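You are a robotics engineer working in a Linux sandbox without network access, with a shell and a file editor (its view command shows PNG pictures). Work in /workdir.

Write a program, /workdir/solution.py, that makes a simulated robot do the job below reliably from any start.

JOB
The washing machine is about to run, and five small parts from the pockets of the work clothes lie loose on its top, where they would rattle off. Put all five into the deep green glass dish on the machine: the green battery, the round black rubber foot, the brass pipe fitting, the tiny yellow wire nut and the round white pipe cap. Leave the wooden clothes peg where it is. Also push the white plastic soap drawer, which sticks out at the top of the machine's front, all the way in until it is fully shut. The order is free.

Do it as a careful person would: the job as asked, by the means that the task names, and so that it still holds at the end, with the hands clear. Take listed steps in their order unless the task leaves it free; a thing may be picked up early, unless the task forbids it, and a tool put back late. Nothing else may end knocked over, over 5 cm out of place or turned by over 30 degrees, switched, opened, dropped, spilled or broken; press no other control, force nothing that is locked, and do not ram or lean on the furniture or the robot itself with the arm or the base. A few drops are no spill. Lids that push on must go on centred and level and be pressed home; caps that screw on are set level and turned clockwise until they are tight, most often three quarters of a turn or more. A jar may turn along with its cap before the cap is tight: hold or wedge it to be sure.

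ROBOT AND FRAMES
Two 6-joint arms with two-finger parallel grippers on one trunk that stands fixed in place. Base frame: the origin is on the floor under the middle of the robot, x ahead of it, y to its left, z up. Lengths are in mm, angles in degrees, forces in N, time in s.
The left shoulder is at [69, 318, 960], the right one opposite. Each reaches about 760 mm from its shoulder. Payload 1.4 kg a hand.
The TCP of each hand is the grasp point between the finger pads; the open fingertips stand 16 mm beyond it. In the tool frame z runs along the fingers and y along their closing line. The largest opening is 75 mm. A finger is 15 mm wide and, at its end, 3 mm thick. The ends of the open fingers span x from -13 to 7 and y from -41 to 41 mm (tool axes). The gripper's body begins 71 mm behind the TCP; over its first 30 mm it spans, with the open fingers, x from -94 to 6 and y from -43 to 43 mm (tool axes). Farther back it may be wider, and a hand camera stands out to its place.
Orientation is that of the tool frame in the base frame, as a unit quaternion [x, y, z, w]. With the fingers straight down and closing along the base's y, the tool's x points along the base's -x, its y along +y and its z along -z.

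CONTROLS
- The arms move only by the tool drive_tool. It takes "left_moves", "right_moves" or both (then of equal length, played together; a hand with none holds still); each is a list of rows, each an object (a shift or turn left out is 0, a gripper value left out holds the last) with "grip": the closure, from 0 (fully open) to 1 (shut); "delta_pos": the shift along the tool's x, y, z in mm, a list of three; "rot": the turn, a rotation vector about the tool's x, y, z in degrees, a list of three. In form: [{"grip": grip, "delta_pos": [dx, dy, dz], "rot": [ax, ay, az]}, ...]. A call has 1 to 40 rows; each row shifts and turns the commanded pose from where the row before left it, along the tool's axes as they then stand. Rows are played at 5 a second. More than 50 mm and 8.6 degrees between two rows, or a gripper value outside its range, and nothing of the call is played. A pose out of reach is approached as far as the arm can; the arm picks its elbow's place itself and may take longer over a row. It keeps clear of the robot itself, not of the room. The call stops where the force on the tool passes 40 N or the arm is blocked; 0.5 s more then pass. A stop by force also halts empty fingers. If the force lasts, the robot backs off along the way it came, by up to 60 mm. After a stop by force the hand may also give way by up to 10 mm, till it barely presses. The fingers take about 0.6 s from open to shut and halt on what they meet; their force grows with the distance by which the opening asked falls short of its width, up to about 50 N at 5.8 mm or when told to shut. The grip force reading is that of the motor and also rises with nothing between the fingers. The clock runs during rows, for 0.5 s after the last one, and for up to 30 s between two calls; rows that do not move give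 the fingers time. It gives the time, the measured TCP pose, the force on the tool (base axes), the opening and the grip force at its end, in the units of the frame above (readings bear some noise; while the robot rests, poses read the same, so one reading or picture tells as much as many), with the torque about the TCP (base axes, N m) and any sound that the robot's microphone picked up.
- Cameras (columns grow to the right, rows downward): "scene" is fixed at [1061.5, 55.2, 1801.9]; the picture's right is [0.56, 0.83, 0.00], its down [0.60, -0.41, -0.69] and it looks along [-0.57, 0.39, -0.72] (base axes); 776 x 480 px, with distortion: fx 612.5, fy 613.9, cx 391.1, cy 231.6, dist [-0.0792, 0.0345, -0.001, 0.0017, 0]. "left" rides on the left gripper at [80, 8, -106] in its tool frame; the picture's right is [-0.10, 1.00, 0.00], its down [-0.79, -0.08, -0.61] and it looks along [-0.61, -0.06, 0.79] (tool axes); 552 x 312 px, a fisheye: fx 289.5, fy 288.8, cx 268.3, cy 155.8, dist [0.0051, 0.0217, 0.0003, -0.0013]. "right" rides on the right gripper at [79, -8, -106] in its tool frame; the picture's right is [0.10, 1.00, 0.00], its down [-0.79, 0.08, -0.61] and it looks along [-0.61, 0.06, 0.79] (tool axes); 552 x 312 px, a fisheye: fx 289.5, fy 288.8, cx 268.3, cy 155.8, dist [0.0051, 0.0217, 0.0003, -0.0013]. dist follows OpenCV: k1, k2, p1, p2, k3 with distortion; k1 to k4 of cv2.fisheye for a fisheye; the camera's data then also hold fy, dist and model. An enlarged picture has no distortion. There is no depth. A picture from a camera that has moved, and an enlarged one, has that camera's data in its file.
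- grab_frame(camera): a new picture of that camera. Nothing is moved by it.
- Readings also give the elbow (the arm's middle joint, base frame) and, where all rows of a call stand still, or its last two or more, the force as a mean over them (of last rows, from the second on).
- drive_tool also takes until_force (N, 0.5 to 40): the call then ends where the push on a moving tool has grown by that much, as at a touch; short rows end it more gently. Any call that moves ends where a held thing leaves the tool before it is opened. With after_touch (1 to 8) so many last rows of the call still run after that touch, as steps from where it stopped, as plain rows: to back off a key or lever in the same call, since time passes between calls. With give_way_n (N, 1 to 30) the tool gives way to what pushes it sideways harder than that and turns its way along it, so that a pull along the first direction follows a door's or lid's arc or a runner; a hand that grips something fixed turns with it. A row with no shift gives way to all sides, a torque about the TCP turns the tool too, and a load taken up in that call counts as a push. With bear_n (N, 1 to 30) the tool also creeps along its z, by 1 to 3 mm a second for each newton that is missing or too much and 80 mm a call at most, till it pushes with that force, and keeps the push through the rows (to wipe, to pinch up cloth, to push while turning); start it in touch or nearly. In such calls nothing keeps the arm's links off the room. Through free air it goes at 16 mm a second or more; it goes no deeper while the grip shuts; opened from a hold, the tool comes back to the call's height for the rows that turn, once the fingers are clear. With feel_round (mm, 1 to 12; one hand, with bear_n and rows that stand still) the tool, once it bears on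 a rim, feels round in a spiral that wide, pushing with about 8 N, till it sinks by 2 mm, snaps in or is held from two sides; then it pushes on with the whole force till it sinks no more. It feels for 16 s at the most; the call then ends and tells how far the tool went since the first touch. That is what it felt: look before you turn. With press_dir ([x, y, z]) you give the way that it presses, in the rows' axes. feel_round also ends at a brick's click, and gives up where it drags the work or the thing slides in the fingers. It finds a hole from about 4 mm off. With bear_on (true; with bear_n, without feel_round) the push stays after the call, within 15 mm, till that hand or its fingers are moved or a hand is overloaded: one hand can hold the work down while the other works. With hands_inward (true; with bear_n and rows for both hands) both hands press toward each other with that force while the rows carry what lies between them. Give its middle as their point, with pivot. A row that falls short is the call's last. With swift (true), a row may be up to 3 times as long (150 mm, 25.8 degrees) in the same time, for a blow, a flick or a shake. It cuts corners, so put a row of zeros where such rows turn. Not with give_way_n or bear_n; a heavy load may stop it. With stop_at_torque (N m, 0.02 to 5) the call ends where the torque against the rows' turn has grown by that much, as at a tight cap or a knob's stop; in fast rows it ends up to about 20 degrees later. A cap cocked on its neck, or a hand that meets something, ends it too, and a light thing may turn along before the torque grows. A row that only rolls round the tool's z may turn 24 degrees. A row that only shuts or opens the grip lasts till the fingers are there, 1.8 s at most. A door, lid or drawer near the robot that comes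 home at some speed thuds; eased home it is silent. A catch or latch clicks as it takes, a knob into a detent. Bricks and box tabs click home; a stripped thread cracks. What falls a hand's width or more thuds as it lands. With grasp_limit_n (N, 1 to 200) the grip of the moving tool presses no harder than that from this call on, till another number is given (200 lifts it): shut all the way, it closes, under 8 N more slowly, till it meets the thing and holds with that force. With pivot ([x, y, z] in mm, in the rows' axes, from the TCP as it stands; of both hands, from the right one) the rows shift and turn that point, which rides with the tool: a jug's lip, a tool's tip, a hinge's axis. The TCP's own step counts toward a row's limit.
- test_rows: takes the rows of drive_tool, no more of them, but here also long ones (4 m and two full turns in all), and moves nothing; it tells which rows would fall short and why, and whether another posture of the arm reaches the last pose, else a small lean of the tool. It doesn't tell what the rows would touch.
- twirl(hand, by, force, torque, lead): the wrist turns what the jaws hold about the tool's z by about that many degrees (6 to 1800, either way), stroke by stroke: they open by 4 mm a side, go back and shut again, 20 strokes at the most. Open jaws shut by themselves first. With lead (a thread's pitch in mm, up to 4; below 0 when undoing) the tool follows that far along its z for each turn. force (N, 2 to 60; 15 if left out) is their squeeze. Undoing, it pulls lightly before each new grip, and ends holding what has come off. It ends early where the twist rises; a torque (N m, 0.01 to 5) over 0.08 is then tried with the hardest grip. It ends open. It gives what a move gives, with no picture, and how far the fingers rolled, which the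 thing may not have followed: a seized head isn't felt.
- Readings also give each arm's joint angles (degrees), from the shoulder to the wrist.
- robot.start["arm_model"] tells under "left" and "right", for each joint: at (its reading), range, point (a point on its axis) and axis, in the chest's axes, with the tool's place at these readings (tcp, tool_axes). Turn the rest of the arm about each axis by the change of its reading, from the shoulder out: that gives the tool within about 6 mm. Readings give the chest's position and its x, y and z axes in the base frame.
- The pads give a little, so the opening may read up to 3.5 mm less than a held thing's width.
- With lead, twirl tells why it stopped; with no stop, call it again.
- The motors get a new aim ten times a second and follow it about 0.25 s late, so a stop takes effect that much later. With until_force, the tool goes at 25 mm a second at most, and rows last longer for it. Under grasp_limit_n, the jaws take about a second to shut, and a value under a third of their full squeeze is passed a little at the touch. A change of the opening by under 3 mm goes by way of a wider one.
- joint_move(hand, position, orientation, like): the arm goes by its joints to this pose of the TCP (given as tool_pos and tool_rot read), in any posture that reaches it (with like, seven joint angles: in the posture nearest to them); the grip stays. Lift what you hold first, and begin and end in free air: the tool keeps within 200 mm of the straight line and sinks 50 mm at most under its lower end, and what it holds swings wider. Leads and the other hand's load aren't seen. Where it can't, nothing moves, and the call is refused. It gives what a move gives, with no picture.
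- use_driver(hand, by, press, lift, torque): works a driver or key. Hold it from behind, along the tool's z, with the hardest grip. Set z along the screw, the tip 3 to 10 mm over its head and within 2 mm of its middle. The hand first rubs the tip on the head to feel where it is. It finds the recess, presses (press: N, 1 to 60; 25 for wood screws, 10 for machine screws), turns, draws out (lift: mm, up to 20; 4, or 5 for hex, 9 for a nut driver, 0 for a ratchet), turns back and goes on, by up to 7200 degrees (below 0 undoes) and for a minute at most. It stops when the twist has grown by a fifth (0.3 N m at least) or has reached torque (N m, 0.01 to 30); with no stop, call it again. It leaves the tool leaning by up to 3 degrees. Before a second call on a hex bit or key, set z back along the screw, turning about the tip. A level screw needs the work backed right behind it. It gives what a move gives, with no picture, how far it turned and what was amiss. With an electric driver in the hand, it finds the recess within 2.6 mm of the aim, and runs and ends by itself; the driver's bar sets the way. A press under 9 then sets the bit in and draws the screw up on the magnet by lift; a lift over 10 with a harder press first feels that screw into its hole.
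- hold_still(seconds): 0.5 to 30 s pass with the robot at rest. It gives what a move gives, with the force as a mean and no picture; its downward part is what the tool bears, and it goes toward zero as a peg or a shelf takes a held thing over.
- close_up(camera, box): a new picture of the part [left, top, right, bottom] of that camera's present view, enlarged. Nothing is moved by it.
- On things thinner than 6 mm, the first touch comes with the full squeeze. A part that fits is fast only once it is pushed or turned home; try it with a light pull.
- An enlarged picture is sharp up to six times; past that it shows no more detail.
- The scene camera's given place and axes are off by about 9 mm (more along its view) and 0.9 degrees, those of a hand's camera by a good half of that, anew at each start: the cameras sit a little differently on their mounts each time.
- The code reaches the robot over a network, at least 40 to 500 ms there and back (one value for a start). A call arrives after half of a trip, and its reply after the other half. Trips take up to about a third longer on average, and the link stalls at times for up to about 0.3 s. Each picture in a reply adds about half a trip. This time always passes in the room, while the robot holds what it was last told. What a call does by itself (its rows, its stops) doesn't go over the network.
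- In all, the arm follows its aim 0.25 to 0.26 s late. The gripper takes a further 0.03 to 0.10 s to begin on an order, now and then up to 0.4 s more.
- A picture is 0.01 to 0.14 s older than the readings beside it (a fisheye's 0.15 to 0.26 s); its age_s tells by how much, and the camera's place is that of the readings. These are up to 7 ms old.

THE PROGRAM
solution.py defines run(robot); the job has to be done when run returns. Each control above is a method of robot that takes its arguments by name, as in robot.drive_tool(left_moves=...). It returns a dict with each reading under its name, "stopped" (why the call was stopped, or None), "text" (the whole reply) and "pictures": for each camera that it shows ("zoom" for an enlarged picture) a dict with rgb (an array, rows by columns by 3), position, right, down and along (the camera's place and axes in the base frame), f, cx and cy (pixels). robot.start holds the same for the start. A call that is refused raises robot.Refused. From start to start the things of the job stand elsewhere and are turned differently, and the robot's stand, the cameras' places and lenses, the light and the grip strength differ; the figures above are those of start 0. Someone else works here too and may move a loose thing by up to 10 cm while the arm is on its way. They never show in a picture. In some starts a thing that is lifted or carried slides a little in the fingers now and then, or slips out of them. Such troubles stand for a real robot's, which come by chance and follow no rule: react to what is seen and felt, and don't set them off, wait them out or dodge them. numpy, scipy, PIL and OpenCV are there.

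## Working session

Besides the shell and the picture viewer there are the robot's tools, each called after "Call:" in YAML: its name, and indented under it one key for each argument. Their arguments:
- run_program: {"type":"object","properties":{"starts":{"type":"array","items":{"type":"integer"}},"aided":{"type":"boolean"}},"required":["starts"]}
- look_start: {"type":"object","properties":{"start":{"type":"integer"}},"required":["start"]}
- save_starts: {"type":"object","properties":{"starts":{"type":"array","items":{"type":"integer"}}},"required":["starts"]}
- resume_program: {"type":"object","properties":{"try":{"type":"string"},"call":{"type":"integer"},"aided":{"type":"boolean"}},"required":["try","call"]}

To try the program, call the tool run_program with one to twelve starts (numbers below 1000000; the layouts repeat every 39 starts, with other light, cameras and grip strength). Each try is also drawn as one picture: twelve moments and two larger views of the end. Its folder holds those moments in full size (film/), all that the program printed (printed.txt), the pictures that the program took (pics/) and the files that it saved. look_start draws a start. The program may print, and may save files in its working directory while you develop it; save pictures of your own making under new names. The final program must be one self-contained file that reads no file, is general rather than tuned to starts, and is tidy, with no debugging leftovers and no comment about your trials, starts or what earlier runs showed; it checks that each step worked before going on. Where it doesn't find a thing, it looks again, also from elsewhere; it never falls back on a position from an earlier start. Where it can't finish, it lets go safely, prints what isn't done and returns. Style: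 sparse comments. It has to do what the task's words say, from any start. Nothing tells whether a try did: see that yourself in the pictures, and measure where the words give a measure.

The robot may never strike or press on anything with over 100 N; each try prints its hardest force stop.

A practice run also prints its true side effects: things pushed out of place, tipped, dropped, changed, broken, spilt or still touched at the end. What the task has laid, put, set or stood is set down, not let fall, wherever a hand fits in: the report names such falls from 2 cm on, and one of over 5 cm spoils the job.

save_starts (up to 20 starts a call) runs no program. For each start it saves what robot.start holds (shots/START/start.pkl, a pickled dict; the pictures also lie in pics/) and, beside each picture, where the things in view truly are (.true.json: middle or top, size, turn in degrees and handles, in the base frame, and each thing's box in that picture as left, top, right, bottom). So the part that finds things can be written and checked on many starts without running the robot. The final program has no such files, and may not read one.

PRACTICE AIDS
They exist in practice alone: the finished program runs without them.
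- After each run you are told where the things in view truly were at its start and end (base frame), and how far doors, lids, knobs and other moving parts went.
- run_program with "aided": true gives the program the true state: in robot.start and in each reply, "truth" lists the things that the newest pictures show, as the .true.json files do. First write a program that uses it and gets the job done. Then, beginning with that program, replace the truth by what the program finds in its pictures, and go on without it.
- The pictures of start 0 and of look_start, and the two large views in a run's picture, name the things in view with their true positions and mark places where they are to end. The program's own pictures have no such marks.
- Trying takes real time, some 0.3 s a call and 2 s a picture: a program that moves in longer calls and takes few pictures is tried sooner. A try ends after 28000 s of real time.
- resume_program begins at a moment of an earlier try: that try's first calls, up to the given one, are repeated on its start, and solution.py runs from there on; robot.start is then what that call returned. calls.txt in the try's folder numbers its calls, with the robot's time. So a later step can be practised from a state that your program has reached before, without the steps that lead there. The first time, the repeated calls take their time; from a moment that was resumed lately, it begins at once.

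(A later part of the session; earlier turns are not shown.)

```bash
cd /workdir && ls && ls src dev runs | head -100 && wc src/*.py
```

```text
dev
pics
runs
shots
solution.py
src
start0
view
dev:
base.py
col.py
kin.py
lib.py
ov.py
reach.py
shape.py
sheet.py
t.py
t1.py
top.py

runs:
003_start38
004_start0
005_start0
006_start0
007_start20
008_start0
009_start0
010_start1
010_start12
010_start19
010_start24
010_start26
010_start33
010_start5
010_start7

src:
a_geometry.py
b_vision.py
c_world.py
  141   781  5453 src/a_geometry.py
  163  1057  8259 src/b_vision.py
  352  2108 18000 src/c_world.py
  656  3946 31712 total
```

```bash
cd /workdir && cat src/a_geometry.py src/b_vision.py
```

```text
"""Put five loose parts into the dish on a washing machine and shut its soap drawer.

Outlines of the known shapes are fitted to every picture. One filter keeps the places of the things
together with the errors of the cameras and of the arms. Lengths are in mm, angles in degrees.
"""
from itertools import product

import cv2
import numpy as np
from scipy.spatial.transform import Rotation

UP = np.array([0.0, 0.0, 1.0])

# The machine's frame: origin in the middle of the top's front edge, x into the machine, z up.
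TOP, DEPTH, WIDTH = 850.0, 540.0, 595.0
PANEL = np.array([[0.0, 90.0, -130.0], [14.0, 290.0, -28.0]])
HANDLE = np.array([[-26.0, 130.0, -110.0], [0.0, 250.0, -88.0]])
DIAL = np.array([[-26.0, -25.0, -104.0], [0.0, 35.0, -44.0]])
DOOR = np.array([[-75.0, -290.0, -660.0], [0.0, 260.0, -150.0]])
DISH_FOOT, DISH_RIM, DISH_HEIGHT, DISH_WALL = 50.0, 60.0, 85.0, 4.0
PARTS = ("battery", "foot", "fitting", "nut", "cap")

SHOULDERS = {"left": np.array([60.0, 300.0, 960.0]), "right": np.array([60.0, -300.0, 960.0])}
CROSSBAR = np.array([[-62.0, -422.0, 830.0], [182.0, 422.0, 897.0]])
JOINT_AXES = (2, 1, 1, 1, 0, 2)
LINKS = np.array([[20, 0, 0], [0, 0, 264], [-60, 0, 245], [0, 0, 73.9], [0, 0, 0], [44, 0, 166.3]])


class Trouble(Exception):
    """A step could not be done."""


def norm(v):
    return np.linalg.norm(v, axis=-1)


def unit(v):
    return v / (norm(v)[..., None] + 1e-12)


def ramp(v, zero, one):
    return np.clip((v - zero) / (one - zero), 0, 1)


def bearing(v):
    return np.degrees(np.arctan2(v[..., 1], v[..., 0]))


def turn(axis, angle):
    c, s = np.cos(np.radians(angle)), np.sin(np.radians(angle))
    i, j = (axis + 1) % 3, (axis + 2) % 3
    m = np.zeros(np.shape(angle) + (3, 3))
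    m[..., axis, axis] = 1
    m[..., i, i], m[..., j, j], m[..., i, j], m[..., j, i] = c, c, -s, s
    return m


def twist(vector):
    return cv2.Rodrigues(np.radians(vector))[0]


def chain(side, q):
    """The ends of the arm's links, the TCP last, and the tool's axes."""
    points, axes = [SHOULDERS[side]], np.eye(3)
    for axis, angle, link in zip(JOINT_AXES, q, LINKS):
        axes = axes @ turn(axis, angle)
        points.append(points[-1] + axes @ link)
    return points, axes


def forward(side, q):
    points, axes = chain(side, q)
    return points[-1], axes


def inverse(side, place, axes):
    """Joint angles for one tool pose or many; out of reach, the elbow comes out straight."""
    upper, fore = LINKS[1, 2], norm(LINKS[2])
    wrist = place - axes @ LINKS[5] - SHOULDERS[side]
    swing = bearing(wrist)
    local = turn(2, -swing) @ axes
    pitch = np.arctan2(local[..., 0, 2], local[..., 2, 2]) % (2 * np.pi)
    out = norm(wrist[..., :2]) - LINKS[0, 0] - LINKS[3, 2] * np.sin(pitch)
    up = wrist[..., 2] - LINKS[3, 2] * np.cos(pitch)
    bend = np.arccos(np.clip((out**2 + up**2 - upper**2 - fore**2) / (2 * upper * fore), -1, 1))
    shoulder = np.arctan2(out, up) - np.arctan2(fore * np.sin(bend), upper + fore * np.cos(bend))
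    elbow = bend + np.arctan2(-LINKS[2, 0], LINKS[2, 2])
    yaw = -np.arcsin(np.clip(local[..., 1, 2], -1, 1))
    roll = np.arctan2(local[..., 1, 0], local[..., 1, 1])
    return np.degrees(np.stack([np.radians(swing), shoulder, elbow, pitch - shoulder - elbow, yaw, roll], -1))


def corners(box):
    return np.array(list(product(*np.transpose(box))), float)


def rings(*levels, count=24):
    a = np.arange(count) * 2 * np.pi / count
    return np.vstack([np.stack([r * np.cos(a), r * np.sin(a), np.full(count, z)], -1) for r, z in levels])


def finger_section(z):
    """The least x of a finger at the tool's z, and how far its two faces stand out from the opening."""
    levels = [-62, -51, -46, -36, -15, 16]
    return (np.interp(z, levels, [-95, -95, -70, -49, -31, -4]), (16 - z) * 0.057,
            np.interp(z, levels, [32, 32, 31, 24, 12, 3]))


def finger(gap, sign, *levels):
    points = []
    for z in levels:
        back, inner, outer = finger_section(z)
        points += [(x, sign * (gap / 2 + y), z) for x in (back, 7) for y in (inner, outer)]
    return np.array(points)


# Convex pieces of each thing as it stands, with what its outline is told by (None: not measured).
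SHAPES = {
    "dish": [(rings((DISH_FOOT, 0), (DISH_RIM - 0.5, DISH_HEIGHT), count=40), "dish")],
    "fitting": [(rings((10.4, 0), (10.4, 36)), "fitting"), (rings((14.5, 12), (14.5, 24)), None)],
    "nut": [(rings((7.8, 0), (4.4, 22)), "nut")],
    "foot": [(rings((14.8, 0), (11.8, 26)), "black")],
    "battery": [(rings((7.1, 0), (7.1, 34.5)), "battery"), (rings((7.1, 34.5), (7.1, 49)), "edge")],
    "cap": [(rings((14.8, 0), (14.8, 22)), "edge"), (rings((14.5, 22)), "face")],
    "peg": [(corners([[-36, -5.5, 0], [36, 5.5, 9.5]]), "peg")],
}


class Thing:
    def __init__(self, name, lying=False):
        self.name, self.lying = name, lying
        self.long = lying or name == "peg"
        self.pieces = SHAPES[name]
        if lying:
            tip = turn(1, 90 + {"nut": 9, "foot": 6.5}.get(name, 0))
            points = np.vstack([v for v, _ in self.pieces]) @ tip.T
            shift = np.array([(points[:, 0].max() + points[:, 0].min()) / 2, 0, points[:, 2].min()])
            shift[2] += 2.5 * (name == "fitting")
            self.pieces = [(v @ tip.T - shift, look) for v, look in self.pieces]
        self.points = np.vstack([v for v, _ in self.pieces])
        self.half_length, self.radius, self.height = self.points.max(0)


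# Hue range and the saturations at which a colour begins to count and counts in full.
COLOURS = {"dish": (74, 124, 0.06, 0.14), "battery": (130, 178, 0.15, 0.3), "nut": (43.5, 60, 0.35, 0.55),
           "fitting": (31, 43, 0.45, 0.62), "peg": (20, 34, 0.26, 0.38)}


def sample(image, uv):
    flat = np.asarray(uv, np.float32).reshape(-1, uv.shape[-2], 2)
    values = cv2.remap(image, flat, None, cv2.INTER_LINEAR, borderMode=cv2.BORDER_REPLICATE)
    return values.reshape(uv.shape[:-1] + image.shape[2:])


class View:
    """A picture with its camera's data and the arms' readings at that time."""

    def __init__(self, picture, side, joints, gaps):
        self.picture, self.side, self.joints, self.gaps = picture, side, joints, gaps
        self.position = np.array(picture["position"], float)
        self.axes = np.array([picture[k] for k in ("right", "down", "along")], float).T
        self.focus = np.array([picture["f"], picture.get("fy", picture["f"])])
        self.centre = np.array([picture["cx"], picture["cy"]]) - 0.5
        self.rgb = cv2.GaussianBlur(np.asarray(picture["rgb"], np.float32), (0, 0), 0.7)
        self.size = np.array(self.rgb.shape[1::-1])
        grey = self.rgb.mean(2)
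        pale = self.rgb.min(2) >= 0.72 * self.rgb.max(2)
        pale = pale if pale.any() else ~pale
        white = np.median(self.rgb[pale & (grey >= np.percentile(grey[pale], 65))], 0)
        self.rgb /= np.maximum(white, 1)
        self.hue, self.saturation, self.value = cv2.split(cv2.cvtColor(self.rgb, cv2.COLOR_RGB2HSV))
        log = np.log(cv2.GaussianBlur(self.rgb.mean(2), (0, 0), 0.8) + 0.05)
        self.slope = np.dstack(np.gradient(log)[::-1])
        self.maps = {}
        if side:
            place, axes = forward(side, joints[side])
            self.mount = (self.position - place) @ axes, axes.T @ self.axes

    def likeness(self, look):
        if look not in self.maps:
            if look == "black":
                like = ramp(self.value, 0.36, 0.22) * ramp(self.saturation * self.value, 0.1, 0.05)
            elif look == "pale":
                like = ramp(self.value, 0.2, 0.32) * ramp(self.saturation, 0.26, 0.16)
            else:
                low, high, faint, full = COLOURS[look]
                like = (ramp(self.hue, low - 3, low) * ramp(self.hue, high + 3, high)
                        * ramp(self.saturation, faint, full) * ramp(self.saturation * self.value, 0.025, 0.05))
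            self.maps[look] = like.astype(np.float32)
        return self.maps[look]

    def project(self, local):
        model, k = self.picture.get("model"), self.picture.get("dist")
        if model == "fisheye":
            angle = np.arctan2(norm(local[..., :2]), local[..., 2])
            xy = unit(local[..., :2]) * (angle * np.polyval([*k[::-1], 1], np.minimum(angle, 1.4) ** 2))[..., None]
        else:
            xy = local[..., :2] / np.maximum(local[..., 2:], 20)
            if model == "radial":
                x, y = np.clip(xy[..., 0], -1, 1), np.clip(xy[..., 1], -1, 1)
                r2 = x * x + y * y
                skew = [2 * k[2] * x * y + k[3] * (r2 + 2 * x * x), k[2] * (r2 + 2 * y * y) + 2 * k[3] * x * y]
                xy = xy * np.polyval([k[4], k[1], k[0], 1], r2)[..., None] + np.stack(skew, -1)
        return self.centre + self.focus * xy

    def ray(self, uv):
        xy = np.zeros(2)
        for _ in range(60):
            xy += (uv - self.project(np.append(xy, 1) * 100)) / self.focus
        return np.append(xy, 1)

    def inside(self, uv):
        return np.all((uv > 2) & (uv < self.size - 3), -1)

    def edge(self, uv, normal):
        slope = sample(self.slope, uv)
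        across = np.abs(np.sum(slope * normal, -1))
        along = np.abs(slope[..., 0] * normal[..., 1] - slope[..., 1] * normal[..., 0])
        return ramp(across - 1.5 * along, 0.002, 0.016)

    def evidence(self, uv, normal, looks, step):
        """How much each outline point looks like the rim of its thing, from 0 to 1."""
        result = np.zeros(uv.shape[:-1])
        for look in set(looks):
            at, n = uv[..., looks == look, :], normal[looks == look]
            if look in ("edge", "face"):
                value = np.max([self.edge(at + n * step * k, n) for k in (-0.3, 0, 0.3)], 0)
                value *= sample(self.likeness("pale"), at - n * step)
            else:
                like = self.likeness(look)
                value = np.maximum(sample(like, at - n * step) - sample(like, at + n * step), 0)
            result[..., looks == look] = value
        return result

    def snap(self, uv, normal, looks, reach):
        """The nearest strong edge along each normal, and whether there is one."""
        steps = np.arange(-reach - 1, reach + 1.01, 0.5)
        line = uv + steps[:, None, None] * normal
        strength = norm(np.gradient(sample(self.rgb, line), axis=0))
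        merit = strength * ramp(self.evidence(line, normal, looks, 2.0), 0.05, 0.4)
        merit *= np.exp(-0.5 * (steps[:, None] / reach) ** 2)
        peak = (strength[1:-1] >= strength[:-2]) & (strength[1:-1] >= strength[2:])
        merit = merit[1:-1] * peak
        best, each = merit.argmax(0) + 1, np.arange(len(uv))
        a, b, c = (strength[best + k, each] for k in (-1, 0, 1))
        offset = steps[best] + 0.25 * np.clip((a - c) / np.minimum(a - 2 * b + c, -1e-9), -1, 1)
        return uv + normal * offset[:, None], merit.max(0) > 0.004


def outline(pieces, eye, count=48):
    """Points on the silhouette of convex pieces seen from eye, with tangents and looks."""
    along = unit(np.vstack([v for v, _ in pieces]).mean(0) - eye)
    right = unit(np.cross(along, [0.3, 0.5, 0.8]))
    axes = np.stack([right, np.cross(along, right), along], 1)

    def flat(points):
        local = (points - eye) @ axes
        return (1000 * local[:, :2] / np.maximum(local[:, 2:], 1)).astype(np.float32)

    hulls = [v[cv2.convexHull(flat(v), returnPoints=False)[:, 0]] for v, _ in pieces]
    total = sum(norm(np.roll(h, -1, 0) - h).sum() for h, (_, look) in zip(hulls, pieces) if look)
    points, tangents, looks = [], [], []
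    for hull, (_, look) in zip(hulls, pieces):
        if look is None:
            continue
        sides = np.roll(hull, -1, 0) - hull
        ends = np.cumsum(norm(sides))
        at = np.arange(0.5, count * ends[-1] / total) * total / count
        i = np.searchsorted(ends, at)
        found = hull[i] + unit(sides[i]) * (at - ends[i] + norm(sides[i]))[:, None]
        shown = np.ones(len(found), bool)
        for other, (_, other_look) in zip(hulls, pieces):
            if other is not hull and "face" not in (look, other_look):
                cover = flat(other)
                shown &= [cv2.pointPolygonTest(cover, tuple(map(float, p)), False) < 0 for p in flat(found)]
        points.append(found[shown])
        tangents.append(unit(sides[i])[shown])
        looks += [look] * shown.sum()
    return np.vstack(points), np.vstack(tangents), np.array(looks)


def top_edges(eye, count=16):
    """Those edges of the machine's top that stand against what is behind them."""
    ring = np.array([[1.5, 1.5 - WIDTH / 2, -1.5], [1.5, WIDTH / 2 - 1.5, -1.5],
                     [DEPTH - 1.5, WIDTH / 2 - 1.5, -1.5], [DEPTH - 1.5, 1.5 - WIDTH / 2, -1.5]])
    sides = np.roll(ring, -1, 0) - ring
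    points = (ring[:, None] + np.linspace(0.04, 0.96, count)[:, None] * sides[:, None]).reshape(-1, 3)
    tangents = np.repeat(unit(sides), count, 0)
    far = np.sum(np.cross(tangents, UP) * unit(eye - points), -1) > 0.05
    return points[far], tangents[far], np.array(["edge"] * far.sum())


def box_edges(box, eye, spacing=6):
    """Points and tangents of the edges of a box that border a face turned to the eye."""
    points, tangents = [], []
    for axis, a, b in product(range(3), (0, 1), (0, 1)):
        i, j = (axis + 1) % 3, (axis + 2) % 3
        if (eye[i] > box[a, i]) == bool(a) or (eye[j] > box[b, j]) == bool(b):
            for t in np.arange(box[0, axis] + 4, box[1, axis] - 3, spacing):
                point = np.zeros(3)
                point[[axis, i, j]] = t, box[a, i], box[b, j]
                points.append(point)
                tangents.append(np.eye(3)[axis])
    return np.array(points), np.array(tangents)
```

```bash
cd /workdir && cat src/c_world.py dev/lib.py dev/t1.py dev/sheet.py
```

```text
SLACK = np.array([0.5, 0.5, 0.5, 1.5, 1.5, 1.5])
SURE = {"dish": 0.45, "fitting": 0.42, "nut": 0.45, "foot": 0.55, "battery": 0.5, "peg": 0.4, "cap": 0.55}


class World:
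    """A Kalman filter over the places of the things and the errors of cameras and arms."""

    def __init__(self):
        spreads = {"scene": [0.7, 0.7, 0.7, 8, 8, 8], "machine": [0] * 3, **{name: [0] * 3 for name in SHAPES}}
        for side in SHOULDERS:
            spreads[side, "joints"] = [1.0, 1.5, 2.5, 3.0, 2.5, 2.5]
            spreads[side, "sag"] = [1.0, 1.0, 1.0]
            spreads[side, "mount"] = [0.5, 0.5, 0.5, 4, 4, 4]
            spreads[side, "slack"] = SLACK
        ends = np.cumsum([len(s) for s in spreads.values()])
        self.at = {key: np.arange(end - len(s), end) for (key, s), end in zip(spreads.items(), ends)}
        self.x = np.zeros(ends[-1])
        self.cov = np.diag(np.concatenate(list(spreads.values())) ** 2.0)
        self.things = {}
        self.has_machine = False
        self.drawer = 0.0

    def reset(self, key, value, spread):
        i = self.at[key]
        self.x[i] = value
        self.cov[i], self.cov[:, i] = 0, 0
        self.cov[i, i] = np.square(spread)

    def loosen(self, key, spread):
        i = self.at[key]
        self.cov[i, i] += np.square(spread)

    def joint_error(self, side, q):
        points = np.array(chain(side, q)[0])
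        lever = norm((points[-1] - points[1:4])[:, :2]) / 500
        return self.x[self.at[side, "joints"]] + np.r_[0, self.x[self.at[side, "sag"]] * lever, 0, 0]

    def tool(self, side, q):
        """The true pose of a tool whose joints read q."""
        place, axes = forward(side, q + self.joint_error(side, q))
        slack = self.x[self.at[side, "slack"]]
        return place + slack[3:], twist(slack[:3]) @ axes

    def reading_for(self, side, place, axes):
        slack = self.x[self.at[side, "slack"]]
        q = inverse(side, place - slack[3:], twist(slack[:3]).T @ axes)
        return q - self.joint_error(side, q - self.joint_error(side, q))

    def camera(self, view):
        if not view.side:
            error = self.x[self.at["scene"]]
            return view.position + error[3:], twist(error[:3]) @ view.axes
        place, axes = self.tool(view.side, view.joints[view.side])
        error = self.x[self.at[view.side, "mount"]]
        return place + axes @ (view.mount[0] + error[3:]), axes @ twist(error[:3]) @ view.mount[1]

    def frame(self, name, view=None):
        if name == "fingers":
            return self.tool(view.side, view.joints[view.side])
        x, y, yaw = self.x[self.at[name]]
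        return np.array([x, y, TOP]), turn(2, yaw)

    def place(self, name):
        return self.frame(name)[0]

    def to_base(self, name, points, view=None):
        origin, axes = self.frame(name, view)
        return points @ axes.T + origin

    def to_local(self, name, points, view=None):
        origin, axes = self.frame(name, view)
        return (points - origin) @ axes

    def pixels(self, view, points):
        eye, axes = self.camera(view)
        return view.project((points - eye) @ axes)

    def on_top(self, points):
        """How far within the edges of the machine's top the points lie."""
        local = self.to_local("machine", points)
        return np.minimum(DEPTH / 2 - np.abs(local[..., 0] - DEPTH / 2), WIDTH / 2 - np.abs(local[..., 1]))

    def robot_mask(self, view):
        mask = np.zeros(view.value.shape, np.uint8)
        if view.side:
            gap = view.gaps[view.side]
            solids = [finger(gap, s, *z) for s in (-1, 1) for z in ((16, -15), (-15, -46, -62))]
            solids.append(corners([[-95, -45, -86], [8, 45, -60]]))
            for solid in solids:
                self.paint(mask, view, self.to_base("fingers", solid, view), 4)
        else:
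            for side, q in view.joints.items():
                for solid in arm_solids(side, q):
                    self.paint(mask, view, solid, 1)
        return mask

    def paint(self, mask, view, points, border):
        eye, axes = self.camera(view)
        if ((points - eye) @ axes[:, 2]).mean() > 0:
            hull = cv2.convexHull(np.clip(self.pixels(view, points), -5000, 5000).round().astype(np.int32))
            cv2.fillConvexPoly(mask, hull, 1)
            cv2.polylines(mask, [hull], True, 1, 2 * border)

    def hidden(self, view, name):
        """The pixels in which something else stands before the named thing."""
        if name == "fingers":
            mask, others = np.zeros(view.value.shape, np.uint8), [n for n in self.things if n == "foot"]
        else:
            mask, eye = self.robot_mask(view), self.camera(view)[0]
            far = np.inf if name == "machine" else norm(self.place(name) - eye)
            others = [n for n in self.things if n != name and norm(self.place(n) - eye) < far]
        for other in others:
            self.paint(mask, view, self.to_base(other, self.things[other].points), 2)
        return mask

    def contour(self, view, name, thing=None):
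        eye = self.to_local(name, self.camera(view)[0], view)
        if name == "machine":
            points, tangents, looks = top_edges(eye)
        elif name == "fingers":
            tips = [(finger(view.gaps[view.side], s, 15.5, -15), "black") for s in (-1, 1)]
            points, tangents, looks = outline(tips, eye, 110)
            near = points[:, 2] > -8
            points, tangents, looks = points[near], tangents[near], looks[near]
        else:
            points, tangents, looks = outline((thing or self.things[name]).pieces, eye)
        uv, ahead = self.pixels(view, self.to_base(name, np.stack([points, points + 0.2 * tangents]), view))
        return points, uv, unit(ahead - uv)[:, ::-1] * [1, -1], looks

    def jacobian(self, view, name, points):
        keys = [(view.side, k) for k in ("joints", "sag", "mount", "slack")] if view.side else ["scene"]
        keys = [(view.side, "mount")] if name == "fingers" else keys + [name]
        uv = self.pixels(view, self.to_base(name, points, view))
        result = np.zeros(uv.shape + self.x.shape)
        for i in np.concatenate([self.at[k] for k in keys]):
            self.x[i] += 0.01
            result[..., i] = (self.pixels(view, self.to_base(name, points, view)) - uv) / 0.01
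            self.x[i] -= 0.01
        return result

    def match(self, view, name, thing=None, mask=None):
        """The best score of an outline within its uncertainty and the shift to it; None if out of sight."""
        points, uv, normal, looks = self.contour(view, name, thing)
        if view.inside(uv).mean() < 0.4:
            return None
        mask = self.hidden(view, name) if mask is None else mask
        moves = self.jacobian(view, name, points.mean(0))
        spread = moves @ self.cov @ moves.T + np.eye(2)
        step = np.clip(0.1 * np.ptp(uv, axis=0).min(), 1.8, 5)
        half = np.minimum(3.5 * np.sqrt(np.diag(spread)), 90)
        pitch = max(1.0, step / 2.5, half.max() / 35)
        shifts = np.stack(np.meshgrid(*[np.arange(-(h // pitch), h // pitch + 1) * pitch for h in half]), -1)
        shifts = shifts.reshape(-1, 2)
        doubt = np.sum(shifts @ np.linalg.inv(spread) * shifts, -1)
        shifts, doubt = shifts[doubt < 13], doubt[doubt < 13]
        tried = uv + shifts[:, None]
        shown = view.inside(tried) & (sample(mask, tried) == 0)
        scores = (view.evidence(tried, normal, looks, step) * shown).sum(1) / np.maximum(shown.sum(1), 0.65 * len(uv))
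        best = np.argmax(scores - 0.004 * doubt)
        if scores[best] < SURE.get(name, 0.5) and shown[doubt.argmin()].mean() < 0.8:
            return None
        return scores[best], shifts[best]

    def absorb(self, view, name, shift=(0, 0), reach=4.0, prior=None):
        """Fit the outline of a thing to the picture's edges and take that into the filter."""
        prior = self.x.copy() if prior is None else prior
        mask, gain = self.hidden(view, name), None
        for width in (reach, max(reach / 2, 2.5), 2.0):
            points, uv, normal, looks = self.contour(view, name)
            if len(points) < 8:
                break
            found, good = view.snap(uv + shift, normal, looks, width)
            good &= view.inside(found) & (sample(mask, found) == 0)
            if good.sum() < 8:
                break
            points, normal, miss = points[good], normal[good], (found - uv)[good]
            distance = norm(self.to_base(name, points, view) - self.camera(view)[0])
            rough = {"machine": 1.0, "peg": 1.2, "dish": 0.5}.get(name, 0.25)
            if name in self.things and self.things[name].lying and name != "battery":
                rough = 1.0
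            sigma = np.hypot(0.45, rough * view.focus[0] / distance)
            slope = np.einsum("nk,nkj->nj", normal, self.jacobian(view, name, points))
            news = np.sum(miss * normal, -1) + slope @ (self.x - prior)
            rest = np.sum((miss - shift) * normal, -1) / width
            for _ in range(5):
                noise = (sigma**2 + rest**2) * max(len(points) / 10, 2)
                gain = self.cov @ slope.T @ np.linalg.inv(slope @ self.cov @ slope.T + np.diag(noise))
                self.x = prior + gain @ news
                rest = news - slope @ (self.x - prior)
            shift = (0, 0)
        if gain is None:
            self.x = prior
            return False
        self.cov = self.cov - gain @ slope @ self.cov
        self.cov = (self.cov + self.cov.T) / 2
        return True

    def track(self, view, fingers=True):
        """Update from one picture; gives the things seen and those missing from their places."""
        seen, missing = [], []
        if view.side:
            self.reset((view.side, "slack"), 0, SLACK)
            result = self.match(view, "fingers") if fingers else None
            if result and result[0] > 0.5:
                self.absorb(view, "fingers", result[1])
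        for name in SHAPES:
            if name in self.things:
                self.loosen(name, [0.2, 0.2, 0.5 * self.things[name].long])
                result = self.match(view, name)
                if result and result[0] < SURE[name]:
                    missing.append(name)
                elif result and self.absorb(view, name, result[1]):
                    seen.append(name)
        if seen and self.has_machine:
            self.absorb(view, "machine", reach=5.0)
        return seen, missing

    def seeds(self, view, name, mask):
        """Places on the top at which the thing may be."""
        eye, axes = self.camera(view)
        if name == "cap":
            return self.cap_seeds(view, mask)
        like = (view.likeness(SHAPES[name][0][1]) > 0.4) & (mask == 0)
        _, _, stats, centres = cv2.connectedComponentsWithStats(like.astype(np.uint8))
        thing, seeds = Thing(name, name == "battery"), []
        for i in np.argsort(-stats[1:, cv2.CC_STAT_AREA])[:30] + 1:
            ray = axes @ view.ray(centres[i])
            place = eye + ray * (TOP + thing.height / 2 - eye[2]) / min(ray[2], -1e-3)
            area = stats[i, cv2.CC_STAT_AREA] * (norm(place - eye) / view.focus[0]) ** 2
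            near = self.on_top(place) > -12 if self.has_machine else norm(place[:2]) < 1200
            if near and 0.12 < area / (2 * thing.half_length * thing.height) < 3.5:
                seeds.append(place)
        return seeds[:4]

    def cap_seeds(self, view, mask):
        thing, best = Thing("cap"), []
        cell = np.stack(np.meshgrid(*[np.arange(-45, 46, 1.5)] * 2, [0]), -1).reshape(-1, 1, 3)
        for x, y in product(np.arange(45, DEPTH, 90), np.arange(-270, 271, 90)):
            centre = self.to_base("machine", np.array([x, y, 0]))
            places = centre + cell[self.on_top(centre + cell[:, 0]) > 0]
            places = places[view.inside(self.pixels(view, places[:, 0]))]
            if len(places):
                self.x[self.at["cap"]] = centre[0], centre[1], 0
                points, _, normal, _ = self.contour(view, "cap", thing)
                uv = self.pixels(view, places + points[::2])
                scores = (view.edge(uv, normal[::2]) * view.inside(uv) * (sample(mask, uv) == 0)).mean(1)
                scores *= sample(view.likeness("pale"), uv.mean(1))
                best.append((scores.max(), places[scores.argmax(), 0]))
        return [place for _, place in sorted(best, key=lambda b: -b[0])[:4]]

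    def find(self, view, name):
        """Search the whole picture for a thing whose place isn't known."""
        self.things.pop(name, None)
        tries = []
        for place in self.seeds(view, name, self.robot_mask(view)):
            if any(self.distance(other, place) < 4 for other in self.things):
                continue
            self.x[self.at[name]] = place[0], place[1], 0
            mask = self.hidden(view, name)
            for lying in {"battery": [True], "dish": [False], "peg": [False]}.get(name, [False, True]):
                thing = Thing(name, lying)
                for yaw in range(0, 360, 15) if thing.long else [0]:
                    spread = [10 if name == "dish" else 5] * 2 + [10 * thing.long]
                    self.reset(name, [place[0], place[1], yaw], spread)
                    result = self.match_alone(view, name, thing, mask)
                    if result:
                        unusual = 0.1 * (lying and name != "battery")
                        tries.append((result[0] - unusual, result[1], thing, [place[0], place[1], yaw]))
        if not tries or max(t[0] for t in tries) < SURE[name] + 0.05:
            return False
        _, shift, self.things[name], pose = max(tries, key=lambda t: t[0])
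        self.reset(name, pose, [40, 40, 15 * self.things[name].long])
        if not self.absorb(view, name, shift, 5.0):
            del self.things[name]
        return name in self.things

    def match_alone(self, view, name, thing, mask):
        """Match with the camera taken as known, as befits a place read from that same picture."""
        whole, i = self.cov, self.at[name]
        self.cov = np.zeros_like(whole)
        self.cov[i, i] = whole[i, i]
        result = self.match(view, name, thing, mask)
        self.cov = whole
        return result

    def distance(self, name, points, hollow=False):
        """Signed distance of points from a thing."""
        thing, local = self.things[name], self.to_local(name, points)
        radial, z = norm(local[..., :2]), local[..., 2]
        if name == "dish":
            radial = radial - np.interp(z, [0, DISH_HEIGHT], [DISH_FOOT, DISH_RIM])
            radial = np.abs(radial + DISH_WALL / 2) - DISH_WALL / 2 if hollow else radial
            return outside(np.stack([radial, z - DISH_HEIGHT], -1))
        if thing.long:
            return box_distance(local, np.array([thing.points.min(0), thing.points.max(0)]))
        return outside(np.stack([radial - thing.radius, z - thing.height], -1))

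    def find_machine(self, view):
        """Search for the rectangle of the top round the dish; its front is the side toward the robot."""
        dish, pitch = self.place("dish"), 4
        steps = np.arange(-620, 621, pitch)
        grid = np.stack(np.meshgrid(steps, steps, [0], indexing="ij"), -1)[:, :, 0]
        free = (self.robot_mask(view) == 0).astype(np.float32)
        uv = self.pixels(view, dish + grid * 1.45)
        plan = np.dstack([np.log(sample(view.value, uv) + 0.05), sample(free, uv) * view.inside(uv)])
        deep, wide, best = round(DEPTH / pitch), round(WIDTH / pitch), (0, None)
        for yaw in bearing(dish) + np.arange(-70, 70.1, 1.0):
            at = ((grid @ turn(2, yaw).T)[..., 1::-1] / 1.45 + 620) / pitch
            shade, shown = cv2.split(sample(plan.astype(np.float32), at))
            shown = cv2.erode((shown > 0.99).astype(np.uint8), np.ones((5, 5)))
            slopes, score = np.gradient(shade), 0
            for axis, sign in product((0, 1), (1, -1)):
                edge = ramp(sign * slopes[axis] - 2 * np.abs(slopes[1 - axis]), 0.003, 0.03) * shown
                edge = cv2.dilate(edge.astype(np.float32), np.ones((3, 1) if axis == 0 else (1, 3)))
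                total = np.cumsum(edge, 1 - axis)
                if axis == 0:
                    score = score + (total[:, wide:] - total[:, :-wide])[slice(-deep) if sign > 0 else slice(deep, None)]
                else:
                    score = score + (total[deep:] - total[:-deep])[:, slice(-wide) if sign > 0 else slice(wide, None)]
            origins = grid[:-deep, :-wide] + [0, WIDTH / 2, 0]
            score *= (origins[..., 0] < -30) & (origins[..., 0] > 30 - DEPTH) & (np.abs(origins[..., 1]) < 270)
            robot = -dish @ turn(2, yaw) - origins
            score *= DEPTH / 2 - robot[..., 0] > np.abs(robot[..., 1])
            i = np.unravel_index(score.argmax(), score.shape)
            if score[i] > best[0]:
                best = score[i], [*(dish + turn(2, yaw) @ origins[i])[:2], yaw]
        self.has_machine = best[0] > 0.25 * 2 * (deep + wide)
        if self.has_machine:
            self.reset("machine", best[1], [20, 20, 3])
            self.absorb(view, "machine", reach=6.0)
        return self.has_machine


def outside(excess):
    return norm(np.maximum(excess, 0)) + np.minimum(excess.max(-1), 0)


def box_distance(points, box):
    return outside(np.maximum(box[0] - points, points - box[1]))


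def arm_solids(side, q):
    """Convex bodies that cover an arm with some room to spare."""
    points, axes = chain(side, q)
    ball = 58 * unit(np.array([p for p in product((-1, 0, 1), repeat=3) if any(p)], float))
    joints = points[:5] + [points[-1] + axes @ [-44, 0, -100]]
    solids = [np.vstack([a + ball, b + ball]) for a, b in zip(joints, joints[1:])]
    hand = np.vstack([corners([[-110, -85, -110], [22, 85, -45]]), corners([[-20, -55, 30], [22, 55, 30]])])
    stalk = corners([[-20, -35, -150], [115, 35, -95]])
    return solids + [points[-1] + solid @ axes.T for solid in (hand, stalk)]
import sys,glob,pickle,json,os,time
sys.path.insert(0,'/workdir/dev')
from sheet import sheet
for f in sorted(glob.glob('/workdir/src/*.py')): exec(compile(open(f).read(),f,'exec'))
np.set_printoptions(precision=1, suppress=True, linewidth=200)
def truth(r):
    T=r['truth']['things'] if isinstance(r['truth'],dict) else r['truth']
    return {t['name'].split()[-1].replace('nipple','fitting'):t for t in T}
def jts(r): return {h:inverse(h,np.array(r[h+'_tool_pos']),Rotation.from_quat(r[h+'_tool_rot']).as_matrix()) for h in SHOULDERS}
def gaps(r): return {h:r[h+'_grip_width'] for h in SHOULDERS}
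def true_machine(T):
    ax=-unit(np.array(T['drawer']['axis'])); ay=np.cross(UP,ax); O=np.array(T['drawer']['handles'][0])+ax*(25+T['drawer']['now'])-ay*190
    return np.array([O[0],O[1],bearing(ax)])
def draw(W,view,k=1):
    im=cv2.resize(np.ascontiguousarray(view.picture['rgb']),None,fx=k,fy=k,interpolation=cv2.INTER_CUBIC)
    for n in list(W.things)+['machine']*int(W.has_machine)+['fingers']*bool(view.side):
        p,uv,nr,l=W.contour(view,n)
        for a,b in zip(uv,nr):
            if np.abs(a).max()<3000: cv2.line(im,tuple(int(v) for v in (a+.5)*k),tuple(int(v) for v in (a+.5)*k+b*2),(255,0,0),1)
    return im
exec(open('/workdir/dev/lib.py').read())
Z=[]
for s in range(39):
    if not os.path.exists(f'shots/{s}/start.pkl'): continue
    r=pickle.load(open(f'shots/{s}/start.pkl','rb')); T=truth({'truth':json.load(open(f'shots/{s}/pics/000_scene.true.json'))})
    W=World(); v=View(r['pictures']['scene'],None,jts(r),gaps(r)); t=time.time()
    ok=W.find(v,'dish') and W.find_machine(v)
    print(s,ok,(W.place('dish')-T['dish']['centre'])[:2],W.x[W.at['machine']]-true_machine(T),'%.1fs'%(time.time()-t),end=' | ' if s%2==0 else '\n')
    Z.append(draw(W,v))
sheet(Z[:4],2,w=776)
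import sys,pickle,numpy as np,cv2
from PIL import Image
def sheet(Z,cols,path='view/a.png',w=552):
    h=int(Z[0].shape[0]*w/Z[0].shape[1])
    Z=[cv2.resize(z,(w,h),interpolation=cv2.INTER_AREA) for z in Z]
    while len(Z)%cols: Z.append(Z[0]*0)
    Image.fromarray(np.vstack([np.hstack(Z[i:i+cols]) for i in range(0,len(Z),cols)])).save(path)
if __name__=='__main__':
    L=pickle.load(open(sys.argv[1]+'/log.pkl','rb'))
    sheet([list(r['pictures'].values())[0]['rgb'] for t,r in L if t==sys.argv[2]],int(sys.argv[3]),w=int(sys.argv[4]))
```

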